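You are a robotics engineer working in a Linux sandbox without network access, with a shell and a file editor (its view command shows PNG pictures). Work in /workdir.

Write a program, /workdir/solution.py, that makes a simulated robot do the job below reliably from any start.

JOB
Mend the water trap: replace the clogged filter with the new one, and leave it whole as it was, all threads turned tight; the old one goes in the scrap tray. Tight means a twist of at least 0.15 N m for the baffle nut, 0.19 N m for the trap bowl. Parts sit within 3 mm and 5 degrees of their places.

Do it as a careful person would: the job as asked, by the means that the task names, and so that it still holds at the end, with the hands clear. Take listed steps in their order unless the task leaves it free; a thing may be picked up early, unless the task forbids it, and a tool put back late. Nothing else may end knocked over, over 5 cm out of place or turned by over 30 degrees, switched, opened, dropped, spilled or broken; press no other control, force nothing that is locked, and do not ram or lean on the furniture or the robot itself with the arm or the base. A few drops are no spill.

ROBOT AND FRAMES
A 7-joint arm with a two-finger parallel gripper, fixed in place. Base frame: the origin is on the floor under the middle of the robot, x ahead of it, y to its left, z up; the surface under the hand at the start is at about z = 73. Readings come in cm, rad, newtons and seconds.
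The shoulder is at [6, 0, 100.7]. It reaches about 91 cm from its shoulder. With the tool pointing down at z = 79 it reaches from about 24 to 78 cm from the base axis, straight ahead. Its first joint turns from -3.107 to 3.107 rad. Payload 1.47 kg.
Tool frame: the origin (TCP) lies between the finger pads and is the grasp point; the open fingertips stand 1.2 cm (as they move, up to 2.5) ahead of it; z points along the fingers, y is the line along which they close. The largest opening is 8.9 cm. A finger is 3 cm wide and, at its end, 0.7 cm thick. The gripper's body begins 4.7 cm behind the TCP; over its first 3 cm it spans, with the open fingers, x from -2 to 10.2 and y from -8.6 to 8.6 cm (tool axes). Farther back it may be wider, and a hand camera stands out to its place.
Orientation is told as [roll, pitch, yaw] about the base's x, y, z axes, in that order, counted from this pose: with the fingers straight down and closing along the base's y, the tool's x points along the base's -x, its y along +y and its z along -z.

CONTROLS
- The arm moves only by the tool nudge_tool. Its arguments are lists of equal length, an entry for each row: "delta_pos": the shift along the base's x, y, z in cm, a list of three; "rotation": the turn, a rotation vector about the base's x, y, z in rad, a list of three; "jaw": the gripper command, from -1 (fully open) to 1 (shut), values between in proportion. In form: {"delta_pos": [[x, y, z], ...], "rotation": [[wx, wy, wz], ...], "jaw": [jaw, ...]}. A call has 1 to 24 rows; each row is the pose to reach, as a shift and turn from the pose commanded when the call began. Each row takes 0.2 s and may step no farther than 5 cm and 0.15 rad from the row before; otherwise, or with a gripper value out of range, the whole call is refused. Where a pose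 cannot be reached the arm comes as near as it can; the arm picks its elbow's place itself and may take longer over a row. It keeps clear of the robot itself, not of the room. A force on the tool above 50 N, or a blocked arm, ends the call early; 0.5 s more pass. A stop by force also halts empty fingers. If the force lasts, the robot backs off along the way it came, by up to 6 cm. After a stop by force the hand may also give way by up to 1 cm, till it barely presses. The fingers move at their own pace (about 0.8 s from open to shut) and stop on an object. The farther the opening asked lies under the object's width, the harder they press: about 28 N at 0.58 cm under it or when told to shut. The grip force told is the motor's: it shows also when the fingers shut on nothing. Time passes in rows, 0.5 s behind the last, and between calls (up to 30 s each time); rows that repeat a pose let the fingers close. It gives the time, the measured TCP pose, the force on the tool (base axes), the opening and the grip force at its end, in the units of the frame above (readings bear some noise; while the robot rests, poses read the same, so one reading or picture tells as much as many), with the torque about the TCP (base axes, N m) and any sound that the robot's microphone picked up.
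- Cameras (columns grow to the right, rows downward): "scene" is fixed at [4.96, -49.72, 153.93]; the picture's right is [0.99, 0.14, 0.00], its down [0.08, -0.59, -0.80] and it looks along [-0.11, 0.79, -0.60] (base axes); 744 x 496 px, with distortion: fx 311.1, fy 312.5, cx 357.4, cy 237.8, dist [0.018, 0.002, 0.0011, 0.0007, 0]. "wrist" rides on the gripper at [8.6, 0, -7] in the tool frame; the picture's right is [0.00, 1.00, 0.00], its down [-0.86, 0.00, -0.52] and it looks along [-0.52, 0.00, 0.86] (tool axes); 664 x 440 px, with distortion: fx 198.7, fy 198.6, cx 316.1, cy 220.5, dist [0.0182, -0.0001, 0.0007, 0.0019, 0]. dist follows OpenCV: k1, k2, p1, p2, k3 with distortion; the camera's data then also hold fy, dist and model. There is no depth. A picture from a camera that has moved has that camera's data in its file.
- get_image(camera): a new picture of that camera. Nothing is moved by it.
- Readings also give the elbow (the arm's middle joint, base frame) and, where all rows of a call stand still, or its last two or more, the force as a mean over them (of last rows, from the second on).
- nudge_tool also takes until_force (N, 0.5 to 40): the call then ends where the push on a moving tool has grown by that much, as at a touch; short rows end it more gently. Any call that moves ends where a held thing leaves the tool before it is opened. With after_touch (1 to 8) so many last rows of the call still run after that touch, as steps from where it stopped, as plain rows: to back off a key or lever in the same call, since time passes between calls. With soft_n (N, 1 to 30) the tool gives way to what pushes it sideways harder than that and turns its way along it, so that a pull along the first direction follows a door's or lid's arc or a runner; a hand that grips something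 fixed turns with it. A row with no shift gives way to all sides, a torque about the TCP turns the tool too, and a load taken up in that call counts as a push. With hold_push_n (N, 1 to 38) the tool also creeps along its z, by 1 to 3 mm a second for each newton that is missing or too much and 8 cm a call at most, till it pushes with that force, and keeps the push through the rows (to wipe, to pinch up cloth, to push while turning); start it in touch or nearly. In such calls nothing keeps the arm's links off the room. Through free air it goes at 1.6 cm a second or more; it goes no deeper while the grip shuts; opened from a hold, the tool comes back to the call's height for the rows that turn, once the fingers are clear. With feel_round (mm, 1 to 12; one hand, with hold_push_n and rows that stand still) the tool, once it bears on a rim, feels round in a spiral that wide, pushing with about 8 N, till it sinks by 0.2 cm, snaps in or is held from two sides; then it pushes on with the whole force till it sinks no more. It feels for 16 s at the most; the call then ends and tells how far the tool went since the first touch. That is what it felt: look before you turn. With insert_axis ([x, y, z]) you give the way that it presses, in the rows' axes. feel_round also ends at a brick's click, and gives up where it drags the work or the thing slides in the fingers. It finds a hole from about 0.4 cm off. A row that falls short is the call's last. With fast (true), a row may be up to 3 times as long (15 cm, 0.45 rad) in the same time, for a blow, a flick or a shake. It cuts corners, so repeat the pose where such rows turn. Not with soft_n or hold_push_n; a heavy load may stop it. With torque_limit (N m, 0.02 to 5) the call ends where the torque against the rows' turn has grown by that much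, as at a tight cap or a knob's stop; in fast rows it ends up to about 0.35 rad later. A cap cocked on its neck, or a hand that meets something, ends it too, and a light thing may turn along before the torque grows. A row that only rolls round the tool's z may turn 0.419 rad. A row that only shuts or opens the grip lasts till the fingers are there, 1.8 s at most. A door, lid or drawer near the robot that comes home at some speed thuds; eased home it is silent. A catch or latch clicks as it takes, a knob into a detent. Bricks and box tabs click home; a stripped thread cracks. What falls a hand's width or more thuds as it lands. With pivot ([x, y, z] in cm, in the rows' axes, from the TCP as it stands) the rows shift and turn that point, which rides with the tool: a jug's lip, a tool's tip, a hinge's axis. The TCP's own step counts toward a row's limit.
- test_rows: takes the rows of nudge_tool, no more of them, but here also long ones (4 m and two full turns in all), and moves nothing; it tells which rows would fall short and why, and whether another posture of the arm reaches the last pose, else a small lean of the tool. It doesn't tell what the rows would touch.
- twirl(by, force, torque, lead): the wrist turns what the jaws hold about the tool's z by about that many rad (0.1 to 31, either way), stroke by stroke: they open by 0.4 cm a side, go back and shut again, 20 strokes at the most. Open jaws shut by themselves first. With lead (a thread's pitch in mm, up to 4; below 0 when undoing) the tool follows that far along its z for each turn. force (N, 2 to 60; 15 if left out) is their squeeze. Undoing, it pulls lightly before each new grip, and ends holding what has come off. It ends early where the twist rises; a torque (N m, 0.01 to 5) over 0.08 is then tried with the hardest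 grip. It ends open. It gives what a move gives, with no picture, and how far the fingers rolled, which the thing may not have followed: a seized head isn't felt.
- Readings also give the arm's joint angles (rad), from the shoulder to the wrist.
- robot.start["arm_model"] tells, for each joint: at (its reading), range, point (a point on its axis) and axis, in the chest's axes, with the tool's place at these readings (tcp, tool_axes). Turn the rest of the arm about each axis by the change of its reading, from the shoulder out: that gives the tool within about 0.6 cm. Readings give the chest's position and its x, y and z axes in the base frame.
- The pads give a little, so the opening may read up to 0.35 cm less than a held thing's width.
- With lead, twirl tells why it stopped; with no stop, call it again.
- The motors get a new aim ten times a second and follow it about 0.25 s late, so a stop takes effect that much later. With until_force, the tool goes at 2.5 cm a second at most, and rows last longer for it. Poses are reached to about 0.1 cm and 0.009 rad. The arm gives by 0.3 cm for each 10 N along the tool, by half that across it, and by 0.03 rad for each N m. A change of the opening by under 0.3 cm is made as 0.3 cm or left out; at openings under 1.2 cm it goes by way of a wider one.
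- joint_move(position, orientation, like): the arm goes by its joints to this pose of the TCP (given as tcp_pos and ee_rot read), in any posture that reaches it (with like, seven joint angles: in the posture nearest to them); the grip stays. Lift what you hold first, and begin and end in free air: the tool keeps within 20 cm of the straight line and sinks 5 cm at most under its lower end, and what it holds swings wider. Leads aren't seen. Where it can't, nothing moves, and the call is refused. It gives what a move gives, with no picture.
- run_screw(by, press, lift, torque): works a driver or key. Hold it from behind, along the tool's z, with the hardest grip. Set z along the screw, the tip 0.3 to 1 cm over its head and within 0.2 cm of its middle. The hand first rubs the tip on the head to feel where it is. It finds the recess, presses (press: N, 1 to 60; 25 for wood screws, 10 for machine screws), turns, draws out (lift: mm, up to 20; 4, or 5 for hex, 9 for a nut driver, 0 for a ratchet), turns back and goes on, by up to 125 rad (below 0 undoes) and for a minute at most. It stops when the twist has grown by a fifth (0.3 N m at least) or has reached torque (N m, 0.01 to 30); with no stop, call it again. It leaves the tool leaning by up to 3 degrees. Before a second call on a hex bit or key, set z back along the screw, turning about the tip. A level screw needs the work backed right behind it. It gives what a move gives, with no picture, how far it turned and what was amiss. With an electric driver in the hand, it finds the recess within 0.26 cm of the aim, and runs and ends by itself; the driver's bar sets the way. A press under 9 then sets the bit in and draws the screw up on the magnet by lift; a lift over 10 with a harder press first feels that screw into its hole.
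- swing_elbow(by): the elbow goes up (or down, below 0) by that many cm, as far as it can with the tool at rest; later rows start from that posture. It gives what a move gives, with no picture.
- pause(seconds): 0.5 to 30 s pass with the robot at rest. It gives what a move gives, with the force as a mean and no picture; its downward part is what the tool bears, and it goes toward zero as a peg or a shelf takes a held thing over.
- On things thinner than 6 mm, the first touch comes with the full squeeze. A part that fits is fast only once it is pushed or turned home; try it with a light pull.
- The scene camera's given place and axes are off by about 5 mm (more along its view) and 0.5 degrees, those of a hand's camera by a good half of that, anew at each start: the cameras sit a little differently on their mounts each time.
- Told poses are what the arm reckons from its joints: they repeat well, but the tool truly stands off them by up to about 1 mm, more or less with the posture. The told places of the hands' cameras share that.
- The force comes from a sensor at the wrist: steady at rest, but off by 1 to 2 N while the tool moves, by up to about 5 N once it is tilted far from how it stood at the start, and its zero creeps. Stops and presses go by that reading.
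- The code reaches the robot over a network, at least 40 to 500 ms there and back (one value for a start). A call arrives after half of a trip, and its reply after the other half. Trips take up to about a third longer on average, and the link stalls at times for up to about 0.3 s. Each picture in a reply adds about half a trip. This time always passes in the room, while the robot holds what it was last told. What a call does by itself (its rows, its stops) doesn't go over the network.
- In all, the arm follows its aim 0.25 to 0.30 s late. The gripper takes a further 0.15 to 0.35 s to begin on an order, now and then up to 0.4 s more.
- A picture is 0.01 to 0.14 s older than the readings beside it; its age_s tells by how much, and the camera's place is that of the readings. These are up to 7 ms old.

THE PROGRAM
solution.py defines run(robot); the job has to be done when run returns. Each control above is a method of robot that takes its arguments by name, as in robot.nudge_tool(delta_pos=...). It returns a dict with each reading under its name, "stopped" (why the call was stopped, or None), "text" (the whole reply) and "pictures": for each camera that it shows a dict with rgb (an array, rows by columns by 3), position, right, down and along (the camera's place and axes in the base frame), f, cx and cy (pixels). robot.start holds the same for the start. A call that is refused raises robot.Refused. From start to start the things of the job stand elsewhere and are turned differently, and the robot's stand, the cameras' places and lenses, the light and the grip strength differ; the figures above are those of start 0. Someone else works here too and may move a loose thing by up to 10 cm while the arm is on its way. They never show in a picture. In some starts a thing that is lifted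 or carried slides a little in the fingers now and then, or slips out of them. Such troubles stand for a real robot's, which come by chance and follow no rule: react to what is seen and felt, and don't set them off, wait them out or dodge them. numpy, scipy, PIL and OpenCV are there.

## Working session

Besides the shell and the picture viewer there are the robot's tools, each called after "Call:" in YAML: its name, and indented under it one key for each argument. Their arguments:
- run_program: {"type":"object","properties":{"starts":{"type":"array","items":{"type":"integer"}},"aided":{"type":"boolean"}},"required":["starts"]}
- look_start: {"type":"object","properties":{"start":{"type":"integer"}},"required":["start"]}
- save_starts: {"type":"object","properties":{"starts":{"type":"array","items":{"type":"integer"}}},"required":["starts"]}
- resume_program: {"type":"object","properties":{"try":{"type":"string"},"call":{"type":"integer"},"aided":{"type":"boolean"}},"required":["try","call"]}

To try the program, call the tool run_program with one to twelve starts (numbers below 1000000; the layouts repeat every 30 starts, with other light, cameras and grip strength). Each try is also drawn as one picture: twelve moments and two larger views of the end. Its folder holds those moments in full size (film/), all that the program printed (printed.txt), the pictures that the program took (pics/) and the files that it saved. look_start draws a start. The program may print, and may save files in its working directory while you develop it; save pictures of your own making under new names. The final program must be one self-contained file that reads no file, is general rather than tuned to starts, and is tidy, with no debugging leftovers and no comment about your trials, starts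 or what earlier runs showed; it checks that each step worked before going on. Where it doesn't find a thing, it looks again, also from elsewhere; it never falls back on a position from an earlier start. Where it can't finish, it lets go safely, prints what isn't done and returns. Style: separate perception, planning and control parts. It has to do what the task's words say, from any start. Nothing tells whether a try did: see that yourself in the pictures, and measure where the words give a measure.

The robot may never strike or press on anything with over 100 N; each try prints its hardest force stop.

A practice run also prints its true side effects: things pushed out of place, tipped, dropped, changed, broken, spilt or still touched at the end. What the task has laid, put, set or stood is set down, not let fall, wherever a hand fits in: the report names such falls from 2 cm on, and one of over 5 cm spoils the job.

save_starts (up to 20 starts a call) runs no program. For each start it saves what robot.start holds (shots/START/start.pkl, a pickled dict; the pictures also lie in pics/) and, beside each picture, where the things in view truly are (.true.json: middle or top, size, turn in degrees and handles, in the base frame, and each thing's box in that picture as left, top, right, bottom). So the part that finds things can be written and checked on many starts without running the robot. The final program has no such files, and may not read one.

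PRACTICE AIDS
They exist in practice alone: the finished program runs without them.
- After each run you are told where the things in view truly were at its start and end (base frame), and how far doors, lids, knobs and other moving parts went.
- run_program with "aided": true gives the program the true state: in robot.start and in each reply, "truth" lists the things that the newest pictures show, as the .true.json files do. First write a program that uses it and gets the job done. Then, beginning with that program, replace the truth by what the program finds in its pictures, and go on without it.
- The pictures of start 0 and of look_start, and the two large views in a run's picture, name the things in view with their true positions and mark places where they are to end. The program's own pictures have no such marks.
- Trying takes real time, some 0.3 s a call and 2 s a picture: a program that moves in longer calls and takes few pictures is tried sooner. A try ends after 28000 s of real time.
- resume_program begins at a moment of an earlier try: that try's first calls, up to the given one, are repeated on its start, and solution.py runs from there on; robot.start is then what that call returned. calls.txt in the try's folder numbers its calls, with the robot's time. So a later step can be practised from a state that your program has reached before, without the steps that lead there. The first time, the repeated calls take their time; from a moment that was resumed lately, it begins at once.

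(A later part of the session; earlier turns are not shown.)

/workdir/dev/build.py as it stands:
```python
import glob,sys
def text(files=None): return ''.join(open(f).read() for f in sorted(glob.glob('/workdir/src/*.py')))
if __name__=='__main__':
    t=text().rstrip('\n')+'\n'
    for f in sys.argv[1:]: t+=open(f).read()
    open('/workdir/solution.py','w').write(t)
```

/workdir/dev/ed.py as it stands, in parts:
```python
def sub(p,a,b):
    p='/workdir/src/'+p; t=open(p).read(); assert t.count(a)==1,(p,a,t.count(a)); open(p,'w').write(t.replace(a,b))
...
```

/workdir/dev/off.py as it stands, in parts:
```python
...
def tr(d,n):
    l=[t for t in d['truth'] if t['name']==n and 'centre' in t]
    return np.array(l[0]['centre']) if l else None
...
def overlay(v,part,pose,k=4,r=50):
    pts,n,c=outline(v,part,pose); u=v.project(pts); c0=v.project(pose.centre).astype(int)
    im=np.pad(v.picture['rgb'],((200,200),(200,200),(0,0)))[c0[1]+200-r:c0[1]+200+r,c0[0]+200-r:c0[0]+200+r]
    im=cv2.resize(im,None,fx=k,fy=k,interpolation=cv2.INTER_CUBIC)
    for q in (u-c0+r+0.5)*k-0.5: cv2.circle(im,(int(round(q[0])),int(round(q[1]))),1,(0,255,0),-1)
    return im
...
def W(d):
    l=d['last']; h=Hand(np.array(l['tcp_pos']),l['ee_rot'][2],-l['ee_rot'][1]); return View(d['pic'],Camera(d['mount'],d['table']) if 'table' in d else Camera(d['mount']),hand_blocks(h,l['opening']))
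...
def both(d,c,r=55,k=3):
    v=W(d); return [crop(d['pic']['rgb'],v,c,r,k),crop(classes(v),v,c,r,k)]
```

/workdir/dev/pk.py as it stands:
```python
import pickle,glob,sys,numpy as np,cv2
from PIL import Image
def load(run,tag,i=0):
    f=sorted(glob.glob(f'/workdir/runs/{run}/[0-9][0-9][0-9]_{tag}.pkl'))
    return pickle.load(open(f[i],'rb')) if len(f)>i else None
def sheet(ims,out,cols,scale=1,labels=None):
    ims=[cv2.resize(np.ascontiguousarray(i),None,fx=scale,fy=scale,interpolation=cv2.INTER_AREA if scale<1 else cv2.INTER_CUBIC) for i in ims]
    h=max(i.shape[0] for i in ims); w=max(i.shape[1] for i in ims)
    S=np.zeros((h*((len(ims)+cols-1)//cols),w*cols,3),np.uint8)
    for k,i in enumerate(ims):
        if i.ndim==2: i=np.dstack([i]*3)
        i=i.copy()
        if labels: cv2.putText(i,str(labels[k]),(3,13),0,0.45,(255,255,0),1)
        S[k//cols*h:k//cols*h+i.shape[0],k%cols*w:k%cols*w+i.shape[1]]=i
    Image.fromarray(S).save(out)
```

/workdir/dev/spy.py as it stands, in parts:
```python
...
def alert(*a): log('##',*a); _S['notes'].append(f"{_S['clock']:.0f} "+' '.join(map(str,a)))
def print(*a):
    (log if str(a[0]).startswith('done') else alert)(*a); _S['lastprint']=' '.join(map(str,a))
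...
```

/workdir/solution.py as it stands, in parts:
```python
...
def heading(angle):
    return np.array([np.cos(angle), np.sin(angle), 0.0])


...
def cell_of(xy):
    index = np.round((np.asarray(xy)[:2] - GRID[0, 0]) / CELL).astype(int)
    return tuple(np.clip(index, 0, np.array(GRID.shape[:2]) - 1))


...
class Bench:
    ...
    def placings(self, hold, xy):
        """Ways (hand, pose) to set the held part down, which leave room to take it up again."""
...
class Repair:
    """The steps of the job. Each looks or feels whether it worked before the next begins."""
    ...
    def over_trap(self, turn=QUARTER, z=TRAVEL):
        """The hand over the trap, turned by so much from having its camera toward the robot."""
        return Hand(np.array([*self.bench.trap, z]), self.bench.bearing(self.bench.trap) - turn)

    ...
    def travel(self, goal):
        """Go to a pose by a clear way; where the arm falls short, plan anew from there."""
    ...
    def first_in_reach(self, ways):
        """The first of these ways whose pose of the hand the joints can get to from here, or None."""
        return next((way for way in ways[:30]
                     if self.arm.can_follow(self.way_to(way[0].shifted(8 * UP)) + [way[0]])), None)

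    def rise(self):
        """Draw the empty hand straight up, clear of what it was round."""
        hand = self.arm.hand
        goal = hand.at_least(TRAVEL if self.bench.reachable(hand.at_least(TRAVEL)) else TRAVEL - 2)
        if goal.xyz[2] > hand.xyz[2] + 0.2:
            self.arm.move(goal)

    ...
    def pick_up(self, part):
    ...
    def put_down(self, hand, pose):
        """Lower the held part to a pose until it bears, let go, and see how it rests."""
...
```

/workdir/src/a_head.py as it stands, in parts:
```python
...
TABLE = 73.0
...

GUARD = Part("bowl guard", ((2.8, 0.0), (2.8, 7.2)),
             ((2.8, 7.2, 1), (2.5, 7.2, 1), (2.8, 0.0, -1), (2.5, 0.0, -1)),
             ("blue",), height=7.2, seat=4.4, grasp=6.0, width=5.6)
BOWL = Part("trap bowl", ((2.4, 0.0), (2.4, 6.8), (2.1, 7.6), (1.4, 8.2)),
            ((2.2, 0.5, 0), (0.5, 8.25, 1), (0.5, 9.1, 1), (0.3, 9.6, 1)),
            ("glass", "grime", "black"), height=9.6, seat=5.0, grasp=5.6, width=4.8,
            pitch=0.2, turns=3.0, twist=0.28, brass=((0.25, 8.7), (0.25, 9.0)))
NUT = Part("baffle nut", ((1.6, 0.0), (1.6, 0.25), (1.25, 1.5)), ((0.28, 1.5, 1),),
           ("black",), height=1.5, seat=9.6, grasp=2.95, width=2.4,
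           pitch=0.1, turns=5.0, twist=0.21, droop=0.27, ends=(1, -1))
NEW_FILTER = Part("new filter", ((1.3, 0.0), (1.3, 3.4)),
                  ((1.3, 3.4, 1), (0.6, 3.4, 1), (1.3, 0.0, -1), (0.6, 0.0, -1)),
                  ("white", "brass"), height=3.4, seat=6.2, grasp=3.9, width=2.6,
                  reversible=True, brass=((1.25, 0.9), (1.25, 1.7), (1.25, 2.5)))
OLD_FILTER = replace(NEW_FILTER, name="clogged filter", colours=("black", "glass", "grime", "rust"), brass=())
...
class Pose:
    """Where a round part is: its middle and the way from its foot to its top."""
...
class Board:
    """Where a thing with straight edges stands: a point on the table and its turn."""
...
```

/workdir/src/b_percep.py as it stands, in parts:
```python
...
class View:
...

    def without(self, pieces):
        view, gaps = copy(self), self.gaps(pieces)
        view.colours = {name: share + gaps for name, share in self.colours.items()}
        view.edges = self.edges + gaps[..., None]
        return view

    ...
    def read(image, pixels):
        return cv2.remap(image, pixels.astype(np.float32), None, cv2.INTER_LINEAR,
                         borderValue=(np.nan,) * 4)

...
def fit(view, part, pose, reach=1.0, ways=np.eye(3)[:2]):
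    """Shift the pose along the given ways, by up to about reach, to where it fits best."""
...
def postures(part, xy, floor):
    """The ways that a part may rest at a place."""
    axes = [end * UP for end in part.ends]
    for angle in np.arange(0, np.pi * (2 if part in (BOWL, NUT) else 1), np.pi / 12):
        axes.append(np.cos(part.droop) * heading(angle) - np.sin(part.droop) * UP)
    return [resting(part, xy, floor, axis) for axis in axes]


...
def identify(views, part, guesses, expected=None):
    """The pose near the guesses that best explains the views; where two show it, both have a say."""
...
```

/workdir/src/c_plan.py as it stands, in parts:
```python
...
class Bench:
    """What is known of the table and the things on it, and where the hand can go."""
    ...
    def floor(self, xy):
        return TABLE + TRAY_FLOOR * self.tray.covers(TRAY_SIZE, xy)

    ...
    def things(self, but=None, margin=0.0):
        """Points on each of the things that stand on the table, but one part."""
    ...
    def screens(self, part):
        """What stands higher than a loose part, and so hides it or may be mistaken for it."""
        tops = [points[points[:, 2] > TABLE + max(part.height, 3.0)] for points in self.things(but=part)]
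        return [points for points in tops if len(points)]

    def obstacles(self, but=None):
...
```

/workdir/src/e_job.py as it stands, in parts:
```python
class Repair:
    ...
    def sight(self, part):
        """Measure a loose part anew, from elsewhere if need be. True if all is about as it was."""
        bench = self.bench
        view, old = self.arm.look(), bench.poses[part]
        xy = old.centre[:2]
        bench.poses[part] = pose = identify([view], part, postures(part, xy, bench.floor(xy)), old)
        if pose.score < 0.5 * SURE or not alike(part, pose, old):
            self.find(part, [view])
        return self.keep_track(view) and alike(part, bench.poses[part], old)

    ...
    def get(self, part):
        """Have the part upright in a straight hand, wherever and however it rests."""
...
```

```bash
cd /workdir; grep -h "= sight " runs/039_*/log.txt | cut -c1-140 | head -90; cat dev/drop.py
```

```text
  98.8    = sight True [55.49 12.94 76.6 ] [0. 0. 1.] 1.13 err [-0.11  0.04  0.  ]
 234.3    = sight True [40.97 10.53 77.8 ] [0. 0. 1.] 0.89 err [-0.03  0.03  0.  ]
 424.8    = sight True [50.   42.97 73.75] [0. 0. 1.] 1.46 err [-0.1   0.07  0.05]
 457.4    = sight True [46.1  24.98 75.1 ] [0. 0. 1.] 1.16 err [-0.1   0.08  0.  ]
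 460.0    = sight True [46.09 25.   75.1 ] [0. 0. 1.] 1.07 err [-0.11  0.1   0.  ]
 472.1    = sight True [53.78 29.01 74.7 ] [0. 0. 1.] 1.33 err [-0.02  0.11  0.  ]
 475.9    = sight True [53.68 29.05 74.7 ] [0. 0. 1.] 0.95 err [-0.12  0.15  0.  ]
 509.5    = sight True [50.05 42.96 73.75] [0. 0. 1.] 1.36 err [-0.05  0.06  0.05]
 514.0    = sight True [50.02 42.97 73.75] [0. 0. 1.] 1.47 err [-0.08  0.07  0.05]
 725.8    = sight True [40.97 10.5  77.8 ] [0. 0. 1.] 0.88 err [-0.03  0.    0.  ]
 728.4    = sight True [40.95 10.53 77.8 ] [0. 0. 1.] 0.87 err [-0.05  0.03  0.  ]
 886.0    = sight True [55.49 12.96 76.6 ] [0. 0. 1.] 1.13 err [-0.11  0.06  0.  ]
 888.7    = sight True [55.47 12.96 76.6 ] [0. 0. 1.] 1.2 err [-0.13  0.06  0.  ]
 938.9    = sight True [46.09 25.01 75.1 ] [0. 0. 1.] 1.07 err [-0.11  0.11  0.  ]
  90.6    = sight True [59.93 10.46 76.6 ] [0. 0. 1.] 1.14 err [ 0.03 -0.04  0.  ]
 213.9    = sight True [54.52 38.45 77.8 ] [0. 0. 1.] 0.99 err [ 0.02 -0.05  0.  ]
 401.4    = sight True [45.48  7.02 73.75] [0. 0. 1.] 1.42 err [-0.02 -0.08  0.05]
 434.5    = sight True [45.02 21.92 75.1 ] [0. 0. 1.] 1.12 err [ 0.02 -0.08  0.  ]
 437.3    = sight True [45.   21.89 75.1 ] [0. 0. 1.] 1.06 err [ 0.   -0.11  0.  ]
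 450.9    = sight True [54.48 24.04 74.7 ] [0. 0. 1.] 1.48 err [-0.02 -0.16  0.  ]
 454.9    = sight True [54.52 24.06 74.7 ] [0. 0. 1.] 1.22 err [ 0.02 -0.14  0.  ]
 486.9    = sight True [45.47  6.97 73.75] [0. 0. 1.] 1.39 err [-0.03 -0.12  0.05]
 491.5    = sight True [45.49  7.01 73.75] [0. 0. 1.] 1.34 err [-0.01 -0.09  0.05]
 706.4    = sight True [54.52 38.45 77.8 ] [0. 0. 1.] 0.97 err [ 0.02 -0.05  0.  ]
 709.1    = sight True [54.53 38.47 77.8 ] [0. 0. 1.] 0.95 err [ 0.03 -0.03  0.  ]
 868.9    = sight True [59.9  10.46 76.6 ] [0. 0. 1.] 1.14 err [ 0.   -0.04  0.  ]
 871.6    = sight True [59.94 10.47 76.6 ] [0. 0. 1.] 1.18 err [ 0.04 -0.03  0.  ]
 919.1    = sight True [44.99 21.87 75.1 ] [0. 0. 1.] 1.05 err [-0.01 -0.13  0.  ]
  89.0    = sight True [60.53 10.93 76.6 ] [0. 0. 1.] 1.02 err [0.03 0.13 0.  ]
 210.0    = sight True [54.07 38.97 77.8 ] [0. 0. 1.] 0.87 err [-0.03  0.07  0.  ]
 394.3    = sight True [46.54  6.96 73.75] [0. 0. 1.] 1.29 err [-0.06  0.06  0.05]
 424.0    = sight True [44.98 22.03 75.1 ] [0. 0. 1.] 0.84 err [-0.02  0.13  0.  ]
 426.4    = sight True [44.94 22.03 75.1 ] [0. 0. 1.] 0.79 err [-0.06  0.13  0.  ]
 439.3    = sight True [54.4  24.29 74.7 ] [0. 0. 1.] 1.28 err [-0.1   0.09  0.  ]
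 452.3    = sight False [53.62 33.9  74.7 ] [0. 0. 1.] 1.19 err [0.02 0.2  0.  ]
 456.7    = sight True [53.53 33.82 74.7 ] [0. 0. 1.] 0.33 err [-0.07  0.12  0.  ]
 460.4    = sight True [53.09 34.69 74.7 ] [0. 0. 1.] 0.71 err [-0.51  0.99  0.  ]
 503.8    = sight True [46.54  6.94 73.75] [0. 0. 1.] 1.3 err [-0.06  0.04  0.05]
 508.1    = sight True [46.57  6.99 73.75] [0. 0. 1.] 1.29 err [-0.03  0.09  0.05]
 714.6    = sight True [54.04 38.98 77.8 ] [0. 0. 1.] 0.87 err [-0.06  0.08  0.  ]
 717.1    = sight True [54.07 38.96 77.8 ] [0. 0. 1.] 0.84 err [-0.03  0.06  0.  ]
 856.5    = sight True [60.51 10.93 76.6 ] [0. 0. 1.] 1.02 err [0.01 0.13 0.  ]
 858.8    = sight True [60.52 10.94 76.6 ] [0. 0. 1.] 1.05 err [0.02 0.14 0.  ]
 909.3    = sight True [44.94 22.03 75.1 ] [0. 0. 1.] 0.78 err [-0.06  0.13  0.  ]
 132.6    = sight True [61.03  8.07 76.6 ] [0. 0. 1.] 1.21 err [0.13 0.07 0.  ]
 256.5    = sight True [57.57 33.93 77.8 ] [0. 0. 1.] 0.85 err [0.17 0.03 0.  ]
 443.4    = sight True [46.65  5.43 73.75] [0. 0. 1.] 1.42 err [0.15 0.03 0.05]
 471.8    = sight True [51.03 20.08 75.1 ] [0. 0. 1.] 1.24 err [0.13 0.08 0.  ]
 474.1    = sight True [51.01 20.03 75.1 ] [0. 0. 1.] 1.17 err [0.11 0.03 0.  ]
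 488.3    = sight True [76.64 23.56 74.7 ] [0. 0. 1.] 0.94 err [0.14 0.06 0.  ]
 492.0    = sight True [76.64 23.54 74.7 ] [0. 0. 1.] 0.53 err [0.14 0.04 0.  ]
 518.6    = sight True [36.58 16.07 74.7 ] [0. 0. 1.] 1.24 err [0.08 0.07 0.  ]
 523.6    = sight True [36.58 16.08 74.7 ] [0. 0. 1.] 1.32 err [0.08 0.08 0.  ]
 527.3    = sight True [36.57 16.1  74.7 ] [0. 0. 1.] 0.87 err [0.07 0.1  0.  ]
 562.0    = sight True [46.67  5.43 73.75] [0. 0. 1.] 1.2 err [0.17 0.03 0.05]
 566.4    = sight True [46.64  5.46 73.75] [0. 0. 1.] 1.45 err [0.14 0.06 0.05]
 777.0    = sight True [57.58 33.92 77.8 ] [0. 0. 1.] 0.83 err [0.18 0.02 0.  ]
 779.5    = sight True [57.51 33.94 77.8 ] [0. 0. 1.] 0.84 err [0.11 0.04 0.  ]
 927.1    = sight True [61.03  8.08 76.6 ] [0. 0. 1.] 1.21 err [0.13 0.08 0.  ]
 929.5    = sight True [61.02  8.05 76.6 ] [0. 0. 1.] 1.27 err [0.12 0.05 0.  ]
 982.5    = sight True [51.01 20.06 75.1 ] [0. 0. 1.] 1.18 err [0.11 0.06 0.  ]
  88.7    = sight True [55.04  8.47 76.6 ] [0. 0. 1.] 1.16 err [ 0.04 -0.03  0.  ]
 205.8    = sight True [57.5  32.99 77.8 ] [0. 0. 1.] 0.91 err [ 0.   -0.01  0.  ]
 380.9    = sight True [40.58  7.93 73.75] [0. 0. 1.] 1.38 err [-0.02  0.03  0.05]
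 425.5    = sight True [47.   21.99 75.1 ] [0. 0. 1.] 1.11 err [ 0.   -0.01  0.  ]
 427.3    = sight True [46.99 22.   75.1 ] [0. 0. 1.] 1.11 err [-0.01  0.    0.  ]
 442.4    = sight True [71.61 15.47 74.7 ] [0. 0. 1.] 1.28 err [ 0.01 -0.03  0.  ]
 445.9    = sight True [71.66 15.46 74.7 ] [0. 0. 1.] 0.58 err [ 0.06 -0.04  0.  ]
 477.6    = sight True [40.58  7.88 73.75] [0. 0. 1.] 1.33 err [-0.02 -0.02  0.05]
 481.8    = sight True [40.6   7.93 73.75] [0. 0. 1.] 1.31 err [0.   0.03 0.05]
 672.9    = sight True [57.5  32.99 77.8 ] [0. 0. 1.] 0.9 err [ 0.   -0.01  0.  ]
 675.1    = sight True [57.53 33.01 77.8 ] [0. 0. 1.] 0.87 err [0.03 0.01 0.  ]
 819.1    = sight True [55.01  8.47 76.6 ] [0. 0. 1.] 1.15 err [ 0.01 -0.03  0.  ]
 821.3    = sight True [55.01  8.49 76.6 ] [0. 0. 1.] 1.2 err [ 0.01 -0.01  0.  ]
 869.2    = sight True [46.99 21.97 75.1 ] [0. 0. 1.] 1.11 err [-0.01 -0.03  0.  ]
 109.0    = sight True [59.47  8.97 76.6 ] [0. 0. 1.] 1.13 err [-0.03 -0.13  0.  ]
 250.5    = sight True [44.98 10.45 77.8 ] [0. 0. 1.] 0.87 err [-0.02 -0.05  0.  ]
 447.3    = sight True [54.99 37.93 73.75] [0. 0. 1.] 1.34 err [-0.11 -0.07  0.05]
 478.8    = sight True [52.42 22.97 75.1 ] [0. 0. 1.] 1.05 err [-0.18 -0.13  0.  ]
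 483.9    = sight True [52.48 23.04 75.1 ] [0. 0. 1.] 1.07 err [-0.12 -0.06  0.  ]
 500.5    = sight True [81.96 17.19 74.7 ] [0. 0. 1.] 0.53 err [-0.24 -0.01  0.  ]
 504.6    = sight True [82.07 17.17 74.7 ] [0. 0. 1.] 0.42 err [-0.13 -0.03  0.  ]
 535.1    = sight True [50.93 -3.22 74.7 ] [0. 0. 1.] 0.6 err [-0.07 -0.22  0.  ]
 542.0    = sight True [50.93 -3.16 74.7 ] [0. 0. 1.] 1.29 err [-0.07 -0.16  0.  ]
 546.0    = sight True [50.93 -3.15 74.7 ] [0. 0. 1.] 0.99 err [-0.07 -0.15  0.  ]
 580.1    = sight True [55.04 37.93 73.75] [0. 0. 1.] 1.17 err [-0.06 -0.07  0.05]
 594.3    = sight False [62.11 40.1  73.75] [0. 0. 1.] 1.16 err [-0.09 -0.2   0.05]
 598.4    = sight True [62.14 40.15 73.75] [0. 0. 1.] 1.17 err [-0.06 -0.15  0.05]
 603.1    = sight True [62.11 40.18 73.75] [0. 0. 1.] 1.39 err [-0.09 -0.12  0.05]
 821.4    = sight True [44.97 10.42 77.8 ] [0. 0. 1.] 0.86 err [-0.03 -0.08  0.  ]

# ---- dev: let go of carried parts on purpose, to exercise the recovery ----
_send=Arm.send
def _dsend(self,rows,**limits):
    if 'rng' not in _S:
        _S['rng']=rng=np.random.default_rng(int(self.robot.start['pictures']['scene']['rgb'].sum()))
        names=[p.name for p in DROPPED]
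        _S['drops']={n:(1 if 'filter' in n else rng.integers(1,3)) for n in rng.choice(names,NDROP,replace=False)}
    rng=_S['rng']
    if self.hold and not limits and len(rows)>=4 and np.linalg.norm(np.asarray(rows[-1][0])[:2])>6:
        n=self.hold.part.name
        if n in _S['drops']:
            _S['drops'][n]-=1
            if _S['drops'][n]==0:
                k=int(rng.integers(1,len(rows)-1)); o=self.order(rows)
                o['jaw']=[1.0]*max(k-2,0)+[float(1-2*(self.hold.part.width+1.2)/FULL_OPENING)]*(len(rows)-max(k-2,0))
                r=self.robot.nudge_tool(**o); self.note(r); alert('DROP',n,'at',r['tcp_pos'],r['stopped'] and r['stopped'][8:50])
                self.note(self.robot.nudge_tool(**self.order([STILL]*2)))
                return _send(self,[STILL],**limits)
    return _send(self,rows,**limits)
Arm.send=_dsend
NDROP=2; DROPPED=(BOWL,NUT,OLD_FILTER)
```

```bash
cd /workdir; ls runs/039_start64/*newfilter*.pkl; cat > /tmp/v1.py <<'EOF'
exec(open('/workdir/dev/off.py').read())
fs=sorted(glob.glob('/workdir/runs/039_start64/*approach-sight.newfilter.pkl'))
rows=[]
for f in fs[-2:]:
    d=pickle.load(open(f,'rb')); c=tr(d,'new filter'); v=W(d)
    p=identify([v],NEW_FILTER,postures(NEW_FILTER,c[:2],TABLE),Pose(c))
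    print(f,c,p, fit(v,NEW_FILTER,Pose(c),0.3), d['table'], d['pic'].get('age_s'))
    full=cv2.resize(d['pic']['rgb'],(498,330),interpolation=cv2.INTER_AREA)
    rows.append(np.hstack([full]+both(d,c)+[cv2.resize(overlay(v,NEW_FILTER,p,3,55),(330,330))]))
cv2.imwrite('/tmp/v1.png',np.vstack(rows)[...,::-1])
EOF
python3 /tmp/v1.py
```

```text
runs/039_start64/006_survey-find.newfilter.pkl
runs/039_start64/007_survey-find.newfilter.pkl
runs/039_start64/024_approach-sight.newfilter.pkl
runs/039_start64/025_approach-sight.newfilter.pkl
runs/039_start64/026_sight.newfilter-find.newfilter.pkl
runs/039_start64/027_sight.newfilter-find.newfilter.pkl
runs/039_start64/028_approach-sight.newfilter.pkl
runs/039_start64/029_approach-sight.newfilter.pkl
runs/039_start64/030_refit.newfilter-sight_on_trap.newfilter.pkl
/workdir/runs/039_start64/028_approach-sight.newfilter.pkl [53.6 33.7 74.7] Pose(centre=array([53.52, 33.82, 74.7 ]), axis=array([0., 0., 1.]), score=np.float64(0.3278091310547474), spin=0.0) Pose(centre=array([53.52, 33.82, 74.7 ]), axis=array([0., 0., 1.]), score=0.3278091310547474, spin=0.0) [ 4.93  0.17 -0.31] 0.049
/workdir/runs/039_start64/029_approach-sight.newfilter.pkl [53.6 33.7 74.7] Pose(centre=array([53.11, 34.86, 74.7 ]), axis=array([0., 0., 1.]), score=np.float64(0.8212431223294707), spin=0.0) Pose(centre=array([53.52, 33.82, 74.7 ]), axis=array([0., 0., 1.]), score=0.4821166197177584, spin=0.0) [ 5.04  0.17 -0.3 ] 0.021
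```

View /tmp/v1.png

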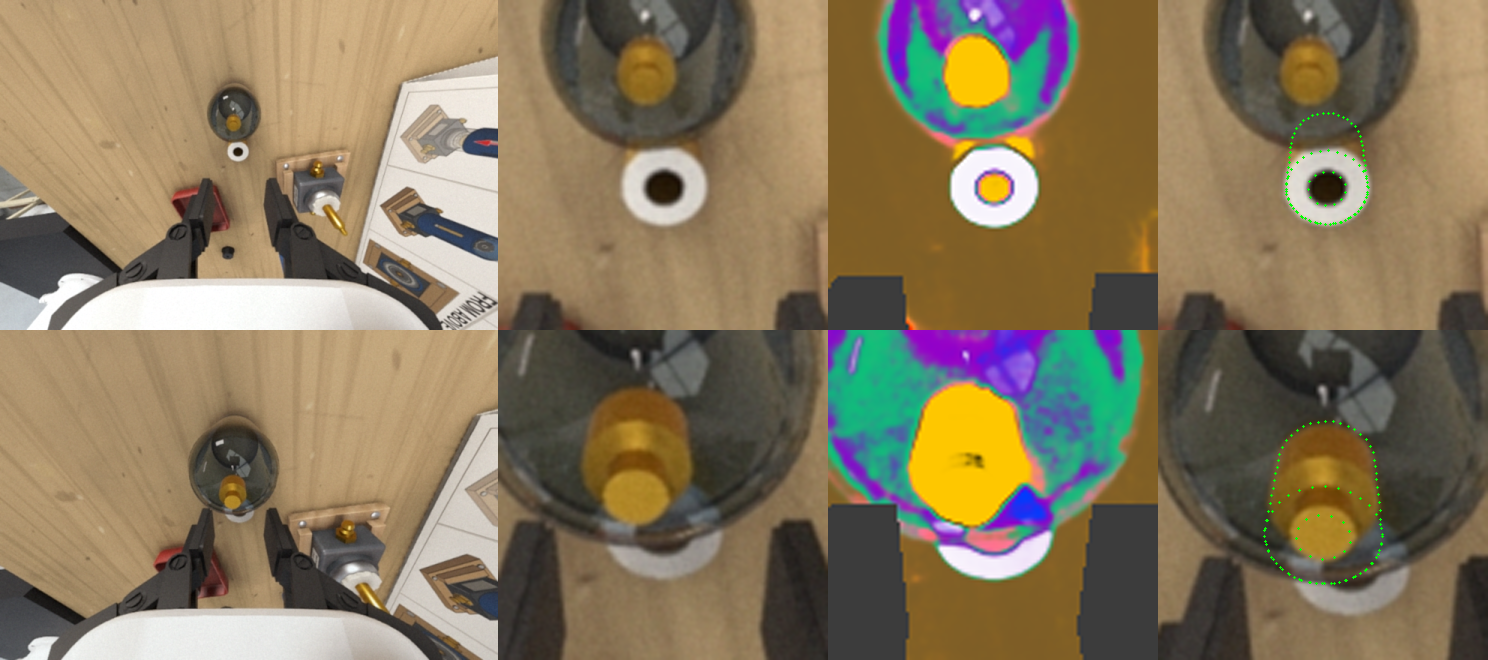

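```bash
cd /workdir; cat > /tmp/ed2.py <<'EOF'
import sys; sys.path.insert(0,'/workdir/dev')
from ed import *
sub('b_percep.py','''    def without(self, pieces):
        view, gaps = copy(self), self.gaps(pieces)
''','''    def without(self, pieces, before=None):
        """The view with these convex pieces blanked out, or just what of them is nearer than a point."""
        reach = np.inf if before is None else np.linalg.norm(before - self.origin)
        pieces = [piece[np.linalg.norm(piece - self.origin, axis=1) < reach] for piece in pieces]
        view, gaps = copy(self), self.gaps(filter(len, pieces))
''')
sub('c_plan.py','''        tops = [points[points[:, 2] > TABLE + max(part.height, 3.0)] for points in self.things(but=part)]
        return [points for points in tops if len(points)]
''','''        return [points[points[:, 2] > TABLE + max(part.height, 3.0)] for points in self.things(but=part)]
''')
sub('e_job.py','''        xy = old.centre[:2]
        bench.poses[part] = pose = identify([view], part, postures(part, xy, bench.floor(xy)), old)
''','''        xy, clear = old.centre[:2], view.without(bench.screens(part), before=old.centre)
        bench.poses[part] = pose = identify([clear], part, postures(part, xy, bench.floor(xy)), old)
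''')
EOF
python3 /tmp/ed2.py; cat > dev/e16.py <<'EOF'
exec(open('/workdir/dev/off.py').read())
import sys
P={p.name:p for p in (GUARD,BOWL,NUT,NEW_FILTER,OLD_FILTER)}
N={p.name.replace(' ',''):p for p in P.values()}
runs=sorted(glob.glob('/workdir/runs/039_start*')+glob.glob('/workdir/runs/035_start*'))[int(sys.argv[1])::2]
for run in runs:
    T={}
    for f in sorted(glob.glob(run+'/*.pkl')):
        d=pickle.load(open(f,'rb'))
        for t in d['truth'] or []:
            if 'centre' in t: T[t['name']]=t
        if 'trap' not in T and 'bowl guard' in T: T['trap']=T['bowl guard']['centre'][:2]
        if 'approach-sight.' not in f: continue
        p=N[f.split('.')[-2]]
        if T[p.name]['tilt']>3: continue
        b=Bench(np.array([6,0,100.7])); b.cradle=Board(np.array(T['trap']),0.0)
        lf=T.get('water trap leaflet')
        for n,q in P.items():
            if n in T: b.poses[q]=Pose(np.array(T[n]['centre']))
        c=b.poses[p].centre; v=W(d); fl=c[2]-p.height/2
        a=identify([v],p,postures(p,c[:2],fl),Pose(c)); m=identify([v.without(b.screens(p),before=c)],p,postures(p,c[:2],fl),Pose(c))
        if abs(a.score-m.score)>0.03 or np.linalg.norm(m.centre-c)>0.3: print(f[14:],round(a.score,2),a.centre-c,'masked',round(m.score,2),m.centre-c,flush=True)
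print('end')
EOF
(timeout 560 python3 dev/e16.py 0 & timeout 560 python3 dev/e16.py 1; wait)
```

```text
035_start162/025_approach-sight.newfilter.pkl 0.75 [0.08 0.01 0.  ] masked 0.71 [0.08 0.01 0.  ]
039_start64/025_approach-sight.newfilter.pkl 1.15 [-0.13  0.32  0.  ] masked 1.15 [-0.13  0.32  0.  ]
039_start64/028_approach-sight.newfilter.pkl 0.33 [-0.08  0.12  0.  ] masked 0.77 [-0.07  0.11  0.  ]
039_start64/029_approach-sight.newfilter.pkl 0.82 [-0.49  1.16  0.  ] masked 0.0 [0. 0. 0.]
end
end
```

```bash
cd /workdir; cat > dev/sneak.py <<'EOF'

# ---- dev: put a parked part beside another one, and leave the program with the old belief ----
_steps=Repair.steps
def _sneak(self):
    b=self.bench; rng=np.random.default_rng(int(self.arm.robot.start['pictures']['scene']['rgb'].sum()))
    opts=[]
    for mover in (GUARD,BOWL):
        for target in (NUT,NEW_FILTER):
            old=b.poses[mover].centre; c=b.poses[target].centre
            for a in np.arange(0,6.28,0.3):
                xy=(c+rng.uniform(5.0,6.5)*heading(a))[:2]
                d=np.linalg.norm(xy-old[:2])
                if d>5 and b.bare[cell_of(xy)]>3.3 and np.linalg.norm(xy-b.trap)>10 and np.linalg.norm(xy-[6,0])<66: opts.append((max(d,10)+rng.uniform(0,3),mover,target,xy))
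    opts.sort(key=lambda o:o[0]); mover=opts[0][1]; old=b.poses[mover]
    self.pick_up(mover)
    for _,m,target,xy in opts:
        way=m is mover and self.first_in_reach(b.placings(self.arm.hold,xy))
        if way: break
    self.put_down(*way); alert('SNEAK',mover.name,old.centre,'->',b.poses[mover].centre,'beside',target.name,b.poses[target].centre)
    self.rise(); self.travel(self.over_trap()); b.poses[mover]=old
def _ssteps(self):
    for name,f in _steps(self):
        yield name,f
        if name.startswith('put the clogged'): yield 'sneak',partial(_sneak,self)
Repair.steps=_ssteps
EOF
python3 dev/build.py dev/spy.py dev/sneak.py; python3 -c "import ast;ast.parse(open('solution.py').read())"
```

```text
(no output)
```

Call:
run_program:
  starts: [304,40,53,75,87,108,131,149]
  aided: true

```text
start 304: the program ran to its end; ended at 991 s after 491 calls; force stops 0; side effects: none; picture: runs/040_start304/film.png
truly, at the start (base frame, cm): new filter middle [54.5, 24.2, 74.7], turned 123.0 degrees; baffle nut middle [64.0, 25.0, 83.3], turned -90.0 degrees; trap bowl middle [64.0, 25.0, 82.8], turned -90.0 degrees; bowl guard middle [64.0, 25.0, 81.0], turned -90.0 degrees; clogged filter middle [64.0, 25.0, 80.9], turned -90.0 degrees; scrap tray top [45.1, 21.9, 73.4], turned 93.0 degrees; scrap tray middle [45.1, 21.9, 74.1], turned 93.0 degrees
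truly, at the end (base frame, cm): new filter middle [64.0, 25.1, 80.9], turned 155.0 degrees; baffle nut middle [64.0, 25.0, 83.3], turned 11.0 degrees; trap bowl middle [64.0, 25.0, 82.8], turned -80.0 degrees; bowl guard middle [64.0, 25.0, 81.0], turned -87.0 degrees; clogged filter middle [44.9, 22.0, 75.1], turned -47.0 degrees; scrap tray top [45.1, 21.9, 73.4], turned 93.0 degrees; scrap tray middle [45.1, 21.9, 74.1], turned 93.0 degrees
390 slide baffle nut [-0.06  0.    0.24] tilt 0 tcp [45.52, 7.01, 85.92]
452 MOVED bowl guard [60.0, 10.6, 76.6] -> [51.9, 8.5, 76.6] tilt 0 tcp [59.96, 10.52, 83.43] ['approach']
485 SNEAK bowl guard [59.93 10.54 76.6 ] -> [53.14 18.09 76.6 ] beside new filter [54.44 24.01 74.7 ]
502 has_left bowl guard [59.93 10.54 76.6 ] true [53.2, 18.2, 76.6] ['approach', 'sight.newfilter', 'keep_track']
END done: check the scrap tray 990.5 calls 491 cpu 38

start 40: the program ran to its end; ended at 973 s after 501 calls; force stops 0; side effects: none; picture: runs/040_start40/film.png
truly, at the start (base frame, cm): new filter middle [54.3, 29.2, 74.7], turned 18.0 degrees; baffle nut middle [64.0, 30.0, 83.3], turned -90.0 degrees; trap bowl middle [64.0, 30.0, 82.8], turned -90.0 degrees; bowl guard middle [64.0, 30.0, 81.0], turned -90.0 degrees; clogged filter middle [64.0, 30.0, 80.9], turned -90.0 degrees; scrap tray top [44.8, 28.4, 73.4], turned -51.0 degrees
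truly, at the end (base frame, cm): new filter middle [64.0, 30.1, 80.9], turned 68.0 degrees; baffle nut middle [64.0, 30.0, 83.3], turned -1.0 degrees; trap bowl middle [64.0, 30.0, 82.8], turned -38.0 degrees; bowl guard middle [64.0, 30.0, 81.0], turned -90.0 degrees; clogged filter middle [44.5, 28.4, 75.1], turned -139.0 degrees; scrap tray top [44.8, 28.4, 73.4], turned -51.0 degrees; scrap tray middle [44.8, 28.4, 74.1], turned -51.0 degrees
457 SNEAK bowl guard [60.49 15.97 76.6 ] -> [52.83 23.11 76.6 ] beside new filter [54.24 29.29 74.7 ]
474 has_left bowl guard [60.49 15.97 76.6 ] true [52.9, 23.1, 76.6] ['approach', 'sight.newfilter', 'keep_track']
492 MOVED bowl guard [52.9, 23.1, 76.6] -> [52.6, 17.4, 76.6] tilt 0 tcp [54.16, 29.22, 80.12] ['approach']
509 has_left bowl guard [52.83 23.17 76.6 ] true [52.6, 17.4, 76.6] ['refit.newfilter', 'sight_on_trap.newfilter', 'keep_track']
END done: check the scrap tray 973.0 calls 501 cpu 35

start 53: the program ran to its end; ended at 1062 s after 511 calls; force stops 0; side effects: none; picture: runs/040_start53/film.png
truly, at the start (base frame, cm): new filter middle [59.9, 17.1, 74.7], turned -175.0 degrees; baffle nut middle [69.0, 20.0, 83.3], turned -90.0 degrees; trap bowl middle [69.0, 20.0, 82.8], turned -90.0 degrees; bowl guard middle [69.0, 20.0, 81.0], turned -90.0 degrees; scrap tray top [51.2, 20.0, 73.4], turned -90.0 degrees; scrap tray middle [51.2, 20.0, 74.1], turned -90.0 degrees
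truly, at the end (base frame, cm): new filter middle [68.9, 20.0, 80.9], turned 148.0 degrees; baffle nut middle [69.0, 20.0, 83.3], turned -51.0 degrees; trap bowl middle [69.0, 20.0, 82.8], turned -85.0 degrees; bowl guard middle [69.0, 20.0, 81.0], turned -90.0 degrees; clogged filter middle [51.5, 20.1, 75.1], turned -62.0 degrees; scrap tray top [51.2, 20.0, 73.4], turned -90.0 degrees; scrap tray middle [51.2, 20.0, 74.1], turned -90.0 degrees
456 trouble: the clogged filter slipped out of the fingers
530 SNEAK bowl guard [67.6   4.47 76.6 ] -> [60.61 10.79 76.6 ] beside new filter [59.96 17.06 74.7 ]
553 MOVED bowl guard [60.5, 10.8, 76.6] -> [59.6, 3.3, 76.6] tilt 0 tcp [60.05, 17.08, 80.15] ['approach']
576 ['lower_onto_trap.newfilter'] stopped in row 4: it sank and bears again, or is held from two sides; the commanded pose is now the measured one ['the tool went since the first touch: [-0.13, -0.14, 0.0]']
581 has_left bowl guard [67.6   4.47 76.6 ] true [59.6, 3.3, 76.6] ['refit.newfilter', 'sight_on_trap.newfilter', 'keep_track']
END done: check the scrap tray 1062.1 calls 511 cpu 35

start 75: the program ran to its end; ended at 1058 s after 521 calls; force stops 0; side effects: none; picture: runs/040_start75/film.png
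truly, at the start (base frame, cm): new filter middle [54.7, 16.9, 74.7], turned -97.0 degrees; baffle nut middle [64.0, 20.0, 83.3], turned -90.0 degrees; trap bowl middle [64.0, 20.0, 82.8], turned -90.0 degrees; bowl guard middle [64.0, 20.0, 81.0], turned -90.0 degrees; scrap tray top [46.2, 20.0, 73.4], turned -90.0 degrees; scrap tray middle [46.2, 20.0, 74.1], turned -90.0 degrees
truly, at the end (base frame, cm): new filter middle [64.1, 20.0, 80.9], turned -138.0 degrees; baffle nut middle [64.0, 20.0, 83.3], turned -52.0 degrees; trap bowl middle [64.0, 20.0, 82.8], turned -81.0 degrees; bowl guard middle [64.0, 20.0, 81.0], turned -91.0 degrees; clogged filter middle [46.6, 20.0, 75.1], turned -41.0 degrees; scrap tray top [46.2, 20.0, 73.4], turned -90.0 degrees; scrap tray middle [46.2, 20.0, 74.1], turned -90.0 degrees
424 slide baffle nut [ 0.05  0.14 -1.49] tilt 0 tcp [49.01, 3.44, 77.42]
424 trouble: the baffle nut slipped out of the fingers
526 SNEAK bowl guard [64.1  5.5 76.6] -> [55.61  1.47 76.6 ] beside baffle nut [49.33  3.28 73.75]
545 has_left bowl guard [64.1  5.5 76.6] true [55.5, 1.5, 76.6] ['approach', 'sight.newfilter', 'keep_track']
1023 ['lower_onto_trap.bowlguard'] None ['the tool went since the first touch: [-0.23, 0.0, -7.93]']
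END done: check the scrap tray 1057.7 calls 521 cpu 38

start 87: the program ran to its end; ended at 1421 s after 683 calls; force stops 0; side effects: none; picture: runs/040_start87/film.png
truly, at the start (base frame, cm): new filter middle [54.5, 18.1, 74.7], turned -36.0 degrees; baffle nut middle [64.0, 15.0, 83.3], turned -90.0 degrees; trap bowl middle [64.0, 15.0, 82.8], turned -90.0 degrees; bowl guard middle [64.0, 15.0, 81.0], turned -90.0 degrees; clogged filter middle [64.0, 15.0, 80.9], turned -90.0 degrees; scrap tray top [46.7, 10.6, 73.4], turned 88.0 degrees; scrap tray middle [46.7, 10.6, 74.1], turned 88.0 degrees
truly, at the end (base frame, cm): new filter middle [63.9, 15.0, 80.9], turned -23.0 degrees; baffle nut middle [64.0, 15.0, 83.3], turned -1.0 degrees; trap bowl middle [64.0, 15.0, 82.8], turned -89.0 degrees; bowl guard middle [64.0, 15.0, 81.0], turned -30.0 degrees; clogged filter middle [46.1, 10.5, 75.1], turned 2.0 degrees; scrap tray top [46.1, 10.5, 73.4], turned 86.0 degrees; scrap tray middle [46.1, 10.5, 74.1], turned 86.0 degrees
74 trouble: the bowl guard slipped out of the fingers
266 slide trap bowl [-0.12 -0.03 -0.48] tilt 1 tcp [58.97, 32.03, 90.19]
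499 slide clogged filter [  3.39  -5.75 -11.56] tilt 90 tcp [50.68, 9.99, 87.93]
499 MOVED scrap tray [46.7, 10.6, 74.1] -> [46.1, 10.5, 74.1] tilt 0 tcp [50.68, 9.99, 87.93] ['scrap.cloggedfilter']
499 trouble: the clogged filter slipped out of the fingers
597 slide clogged filter [ 2.59  7.82 -7.51] tilt 90 tcp [41.28, -6.38, 84.31]
597 trouble: the clogged filter slipped out of the fingers
599 MOVED clogged filter [49.5, -9.1, 74.3] -> [50.6, -9.2, 74.2] tilt 90 tcp [41.28, -6.39, 84.29] ['recover.cloggedfilter']
757 SNEAK trap bowl [58.92 32.23 77.8 ] -> [55.02 24.   77.8 ] beside new filter [54.53 18.11 74.7 ]
END done: check the scrap tray 1421.1 calls 683 cpu 60

start 108: the program ran to its end; ended at 949 s after 517 calls; force stops 0; side effects: none; picture: runs/040_start108/film.png
truly, at the start (base frame, cm): new filter middle [59.3, 30.6, 74.7], turned -4.0 degrees; baffle nut middle [69.0, 30.0, 83.3], turned -90.0 degrees; trap bowl middle [69.0, 30.0, 82.8], turned -90.0 degrees; bowl guard middle [69.0, 30.0, 81.0], turned -90.0 degrees; clogged filter middle [69.0, 30.0, 80.9], turned -90.0 degrees; scrap tray top [51.2, 30.0, 73.4], turned -90.0 degrees
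truly, at the end (base frame, cm): new filter middle [69.1, 30.1, 80.9], turned 15.0 degrees; baffle nut middle [69.0, 30.0, 83.3], turned 55.0 degrees; trap bowl middle [69.0, 30.0, 82.8], turned -94.0 degrees; bowl guard middle [69.0, 30.0, 81.0], turned -89.0 degrees; clogged filter middle [51.0, 30.0, 75.1], turned -44.0 degrees; scrap tray top [51.2, 30.0, 73.4], turned -90.0 degrees; scrap tray middle [51.2, 30.0, 74.1], turned -90.0 degrees
392 slide baffle nut [-0.07 -0.97 -5.98] tilt 0 tcp [48.97, 44.47, 81.86]
392 trouble: the baffle nut slipped out of the fingers
470 slide bowl guard [ 0.48 -0.13 -2.72] tilt 3 tcp [59.82, 24.97, 84.74]
475 SNEAK bowl guard [58.47 16.02 76.6 ] -> [59.91 24.3  76.6 ] beside new filter [59.29 30.68 74.7 ]
490 has_left bowl guard [58.47 16.02 76.6 ] true [59.9, 24.2, 76.6] ['approach', 'sight.newfilter', 'keep_track']
END done: check the scrap tray 949.3 calls 517 cpu 37

start 131: the program ran to its end; ended at 1072 s after 563 calls; force stops 0; side effects: none; picture: runs/040_start131/film.png
truly, at the start (base frame, cm): new filter middle [55.0, 21.6, 74.7], turned -73.0 degrees; baffle nut middle [64.0, 20.0, 83.3], turned -90.0 degrees; trap bowl middle [64.0, 20.0, 82.8], turned -90.0 degrees; bowl guard middle [64.0, 20.0, 81.0], turned -90.0 degrees; clogged filter middle [64.0, 20.0, 80.9], turned -90.0 degrees; scrap tray top [46.2, 20.0, 73.4], turned -90.0 degrees
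truly, at the end (base frame, cm): new filter middle [64.0, 20.1, 80.9], turned -134.0 degrees; baffle nut middle [64.0, 20.0, 83.3], turned 13.0 degrees; trap bowl middle [64.0, 20.0, 82.8], turned -84.0 degrees; bowl guard middle [64.0, 20.0, 81.0], turned -89.0 degrees; clogged filter middle [46.4, 20.1, 75.1], turned -41.0 degrees; scrap tray top [46.2, 20.0, 73.4], turned -90.0 degrees; scrap tray middle [46.2, 20.0, 74.1], turned -90.0 degrees
446 SNEAK bowl guard [57.53  7.02 76.6 ] -> [48.9   3.31 76.6 ] beside baffle nut [43.06  4.97 73.75]
462 has_left bowl guard [57.53  7.02 76.6 ] true [48.9, 3.4, 76.6] ['approach', 'sight.newfilter', 'keep_track']
512 trouble: the bowl guard is nowhere to be seen
613 trouble: the fingers met something on the way down
END done: check the scrap tray 1072.3 calls 563 cpu 47

start 149: the program ran to its end; ended at 987 s after 506 calls; force stops 0; side effects: none; picture: runs/040_start149/film.png
truly, at the start (base frame, cm): new filter middle [80.1, -0.4, 74.7], turned 143.0 degrees; baffle nut middle [69.0, -5.0, 83.3], turned -90.0 degrees; trap bowl middle [69.0, -5.0, 82.8], turned -90.0 degrees; bowl guard middle [69.0, -5.0, 81.0], turned -90.0 degrees; clogged filter middle [69.0, -5.0, 80.9], turned -90.0 degrees; scrap tray top [51.2, -5.0, 73.4], turned -90.0 degrees; scrap tray middle [51.2, -5.0, 74.1], turned -90.0 degrees
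truly, at the end (base frame, cm): new filter middle [69.0, -4.9, 80.9], turned 95.0 degrees; baffle nut middle [69.0, -5.0, 83.3], turned -49.0 degrees; trap bowl middle [69.0, -5.0, 82.8], turned -81.0 degrees; bowl guard middle [69.0, -5.0, 81.0], turned -88.0 degrees; clogged filter middle [51.4, -5.1, 75.1], turned -154.0 degrees; scrap tray top [51.2, -5.0, 73.4], turned -90.0 degrees; scrap tray middle [51.2, -5.0, 74.1], turned -90.0 degrees
484 SNEAK bowl guard [60.5   7.03 76.6 ] -> [50.48  6.53 76.6 ] beside baffle nut [46.08  9.47 73.75]
556 has_left bowl guard [60.5   7.03 76.6 ] true [50.5, 6.5, 76.6] ['refit.newfilter', 'sight_on_trap.newfilter', 'keep_track']
END done: check the scrap tray 987.0 calls 506 cpu 31
```

```bash
cd /workdir; awk '$1>458 && $1<640' runs/040_start131/log.txt | grep -v "nudge\|pause" | cut -c1-170 | head -90; ls runs/040_start131/*.pkl | sed -n 28,50p
```

```text
 462.2 >>>>> sight.newfilter call 253
 462.2 >>>>>> keep_track call 254
 462.2 ## has_left bowl guard [57.53  7.02 76.6 ] true [48.9, 3.4, 76.6] ['approach', 'sight.newfilter', 'keep_track']
 462.2 >>>>>>> find.bowlguard call 254
 511.9 ## trouble: the bowl guard is nowhere to be seen
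 511.9 > recover.newfilter call 276
 515.8 >> sight_on_trap.newfilter call 278
 530.6 >>> keep_track call 280
 530.6    = keep_track True
 530.6    = sight_on_trap Pose(centre=array([64.03, 19.96, 81.38]), axis=array([0., 0., 1.]), score=0.08897755214078235, spin=0.0)
 534.2 >> find.newfilter call 282
 549.9    = find None [55.15 21.43 74.7 ] [0. 0. 1.] 1.09 err [ 0.15 -0.17  0.  ]
 554.8 >> sight.cloggedfilter call 287
 554.8 >>> keep_track call 288
 554.8    = keep_track True
 554.8    = sight True [46.56 20.   75.1 ] [0. 0. 1.] 1.02 err [ 0.16 -0.1   0.  ]
 557.4 >> sight.trapbowl call 289
 557.4 >>> keep_track call 290
 557.4    = keep_track True
 557.4    = sight True [55.95 35.97 77.8 ] [0. 0. 1.] 0.83 err [ 0.05 -0.03  0.  ]
 557.4 > refit.newfilter call 290
 557.4 >> get.newfilter call 290
 557.4 >>> make_room.newfilter call 290
 557.4 >>> pick_up.newfilter call 292
 562.6 >>>> approach call 294
 571.3 >>>>> sight.newfilter call 295
 571.3 >>>>>> keep_track call 296
 571.3    = keep_track True
 571.3    = sight True [55.11 21.47 74.7 ] [0. 0. 1.] 1.26 err [ 0.11 -0.13  0.  ]
 574.8 >>>>> sight.newfilter call 297
 574.8 >>>>>> keep_track call 298
 574.8    = keep_track True
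 574.8    = sight True [55.11 21.51 74.7 ] [0. 0. 1.] 0.9 err [ 0.11 -0.09  0.  ]
 579.2    = approach True
 580.8 >> lower_onto_trap.newfilter call 302
 582.6   in hand new filter [-0.12 -0.   -2.21] 0
 592.9 >> sight_on_trap.newfilter call 307
 592.9 >>> keep_track call 308
 592.9    = keep_track True
 592.9    = sight_on_trap Pose(centre=array([64.03, 19.96, 80.92]), axis=array([0., 0., 1.]), score=0.8588713019740088, spin=0.0)
 592.9 done: fit the new filter
 592.9 > refit.bafflenut call 308
 592.9 >> get.bafflenut call 308
 592.9 >>> make_room.bafflenut call 308
 592.9 >>> pick_up.bafflenut call 309
 594.8 >>>> approach call 311
 606.6 >>>>> sight.bafflenut call 312
 606.6 >>>>>> keep_track call 313
 606.6    = keep_track True
 606.6    = sight True [43.07  4.89 73.75] [0. 0. 1.] 1.3 err [-0.03 -0.11  0.05]
 610.7 >>>>> sight.bafflenut call 314
 610.7 >>>>>> keep_track call 315
 610.7    = keep_track True
 610.7    = sight True [43.04  4.96 73.75] [0. 0. 1.] 1.39 err [-0.06 -0.04  0.05]
 613.1 ## trouble: the fingers met something on the way down
 613.1 > recover.bafflenut call 317
 618.4 >> sight_on_trap.bafflenut call 320
 621.0 >>> keep_track call 322
 621.0    = keep_track True
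 621.0    = sight_on_trap Pose(centre=array([64.03, 19.96, 83.7 ]), axis=array([0., 0., 1.]), score=0.009887977882241576, spin=0.0)
 623.8 >> find.bafflenut call 324
 630.2    = find None [43.15  4.83 73.75] [0. 0. 1.] 1.2 err [ 0.05 -0.17  0.05]
 635.5 >> sight.cloggedfilter call 329
 635.5 >>> keep_track call 330
 635.5    = keep_track True
 635.5    = sight True [46.57 20.01 75.1 ] [0. 0. 1.] 1.02 err [ 0.17 -0.09  0.  ]
 635.5 > refit.bafflenut call 330
 635.5 >> get.bafflenut call 330
 635.5 >>> make_room.bafflenut call 330
 635.5 >>> pick_up.bafflenut call 331
 637.5 >>>> approach call 333
runs/040_start131/028_keep_track-find.bowlguard.pkl
runs/040_start131/029_keep_track-find.bowlguard.pkl
runs/040_start131/030_keep_track-find.bowlguard.pkl
runs/040_start131/031_keep_track-find.bowlguard.pkl
runs/040_start131/032_keep_track-find.bowlguard.pkl
runs/040_start131/033_keep_track-find.bowlguard.pkl
runs/040_start131/034_keep_track-find.bowlguard.pkl
runs/040_start131/035_keep_track-find.bowlguard.pkl
runs/040_start131/036_keep_track-find.bowlguard.pkl
runs/040_start131/037_keep_track-find.bowlguard.pkl
runs/040_start131/038_recover.newfilter-sight_on_trap.newfilter.pkl
runs/040_start131/039_recover.newfilter.pkl
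runs/040_start131/040_recover.newfilter-find.newfilter.pkl
runs/040_start131/041_recover.newfilter-find.newfilter.pkl
runs/040_start131/042_recover.newfilter-sight.cloggedfilter.pkl
runs/040_start131/043_recover.newfilter-sight.trapbowl.pkl
runs/040_start131/044_approach-sight.newfilter.pkl
runs/040_start131/045_approach-sight.newfilter.pkl
runs/040_start131/046_refit.newfilter-sight_on_trap.newfilter.pkl
runs/040_start131/047_approach-sight.bafflenut.pkl
runs/040_start131/048_approach-sight.bafflenut.pkl
runs/040_start131/049_recover.bafflenut-sight_on_trap.bafflenut.pkl
runs/040_start131/050_recover.bafflenut.pkl
```

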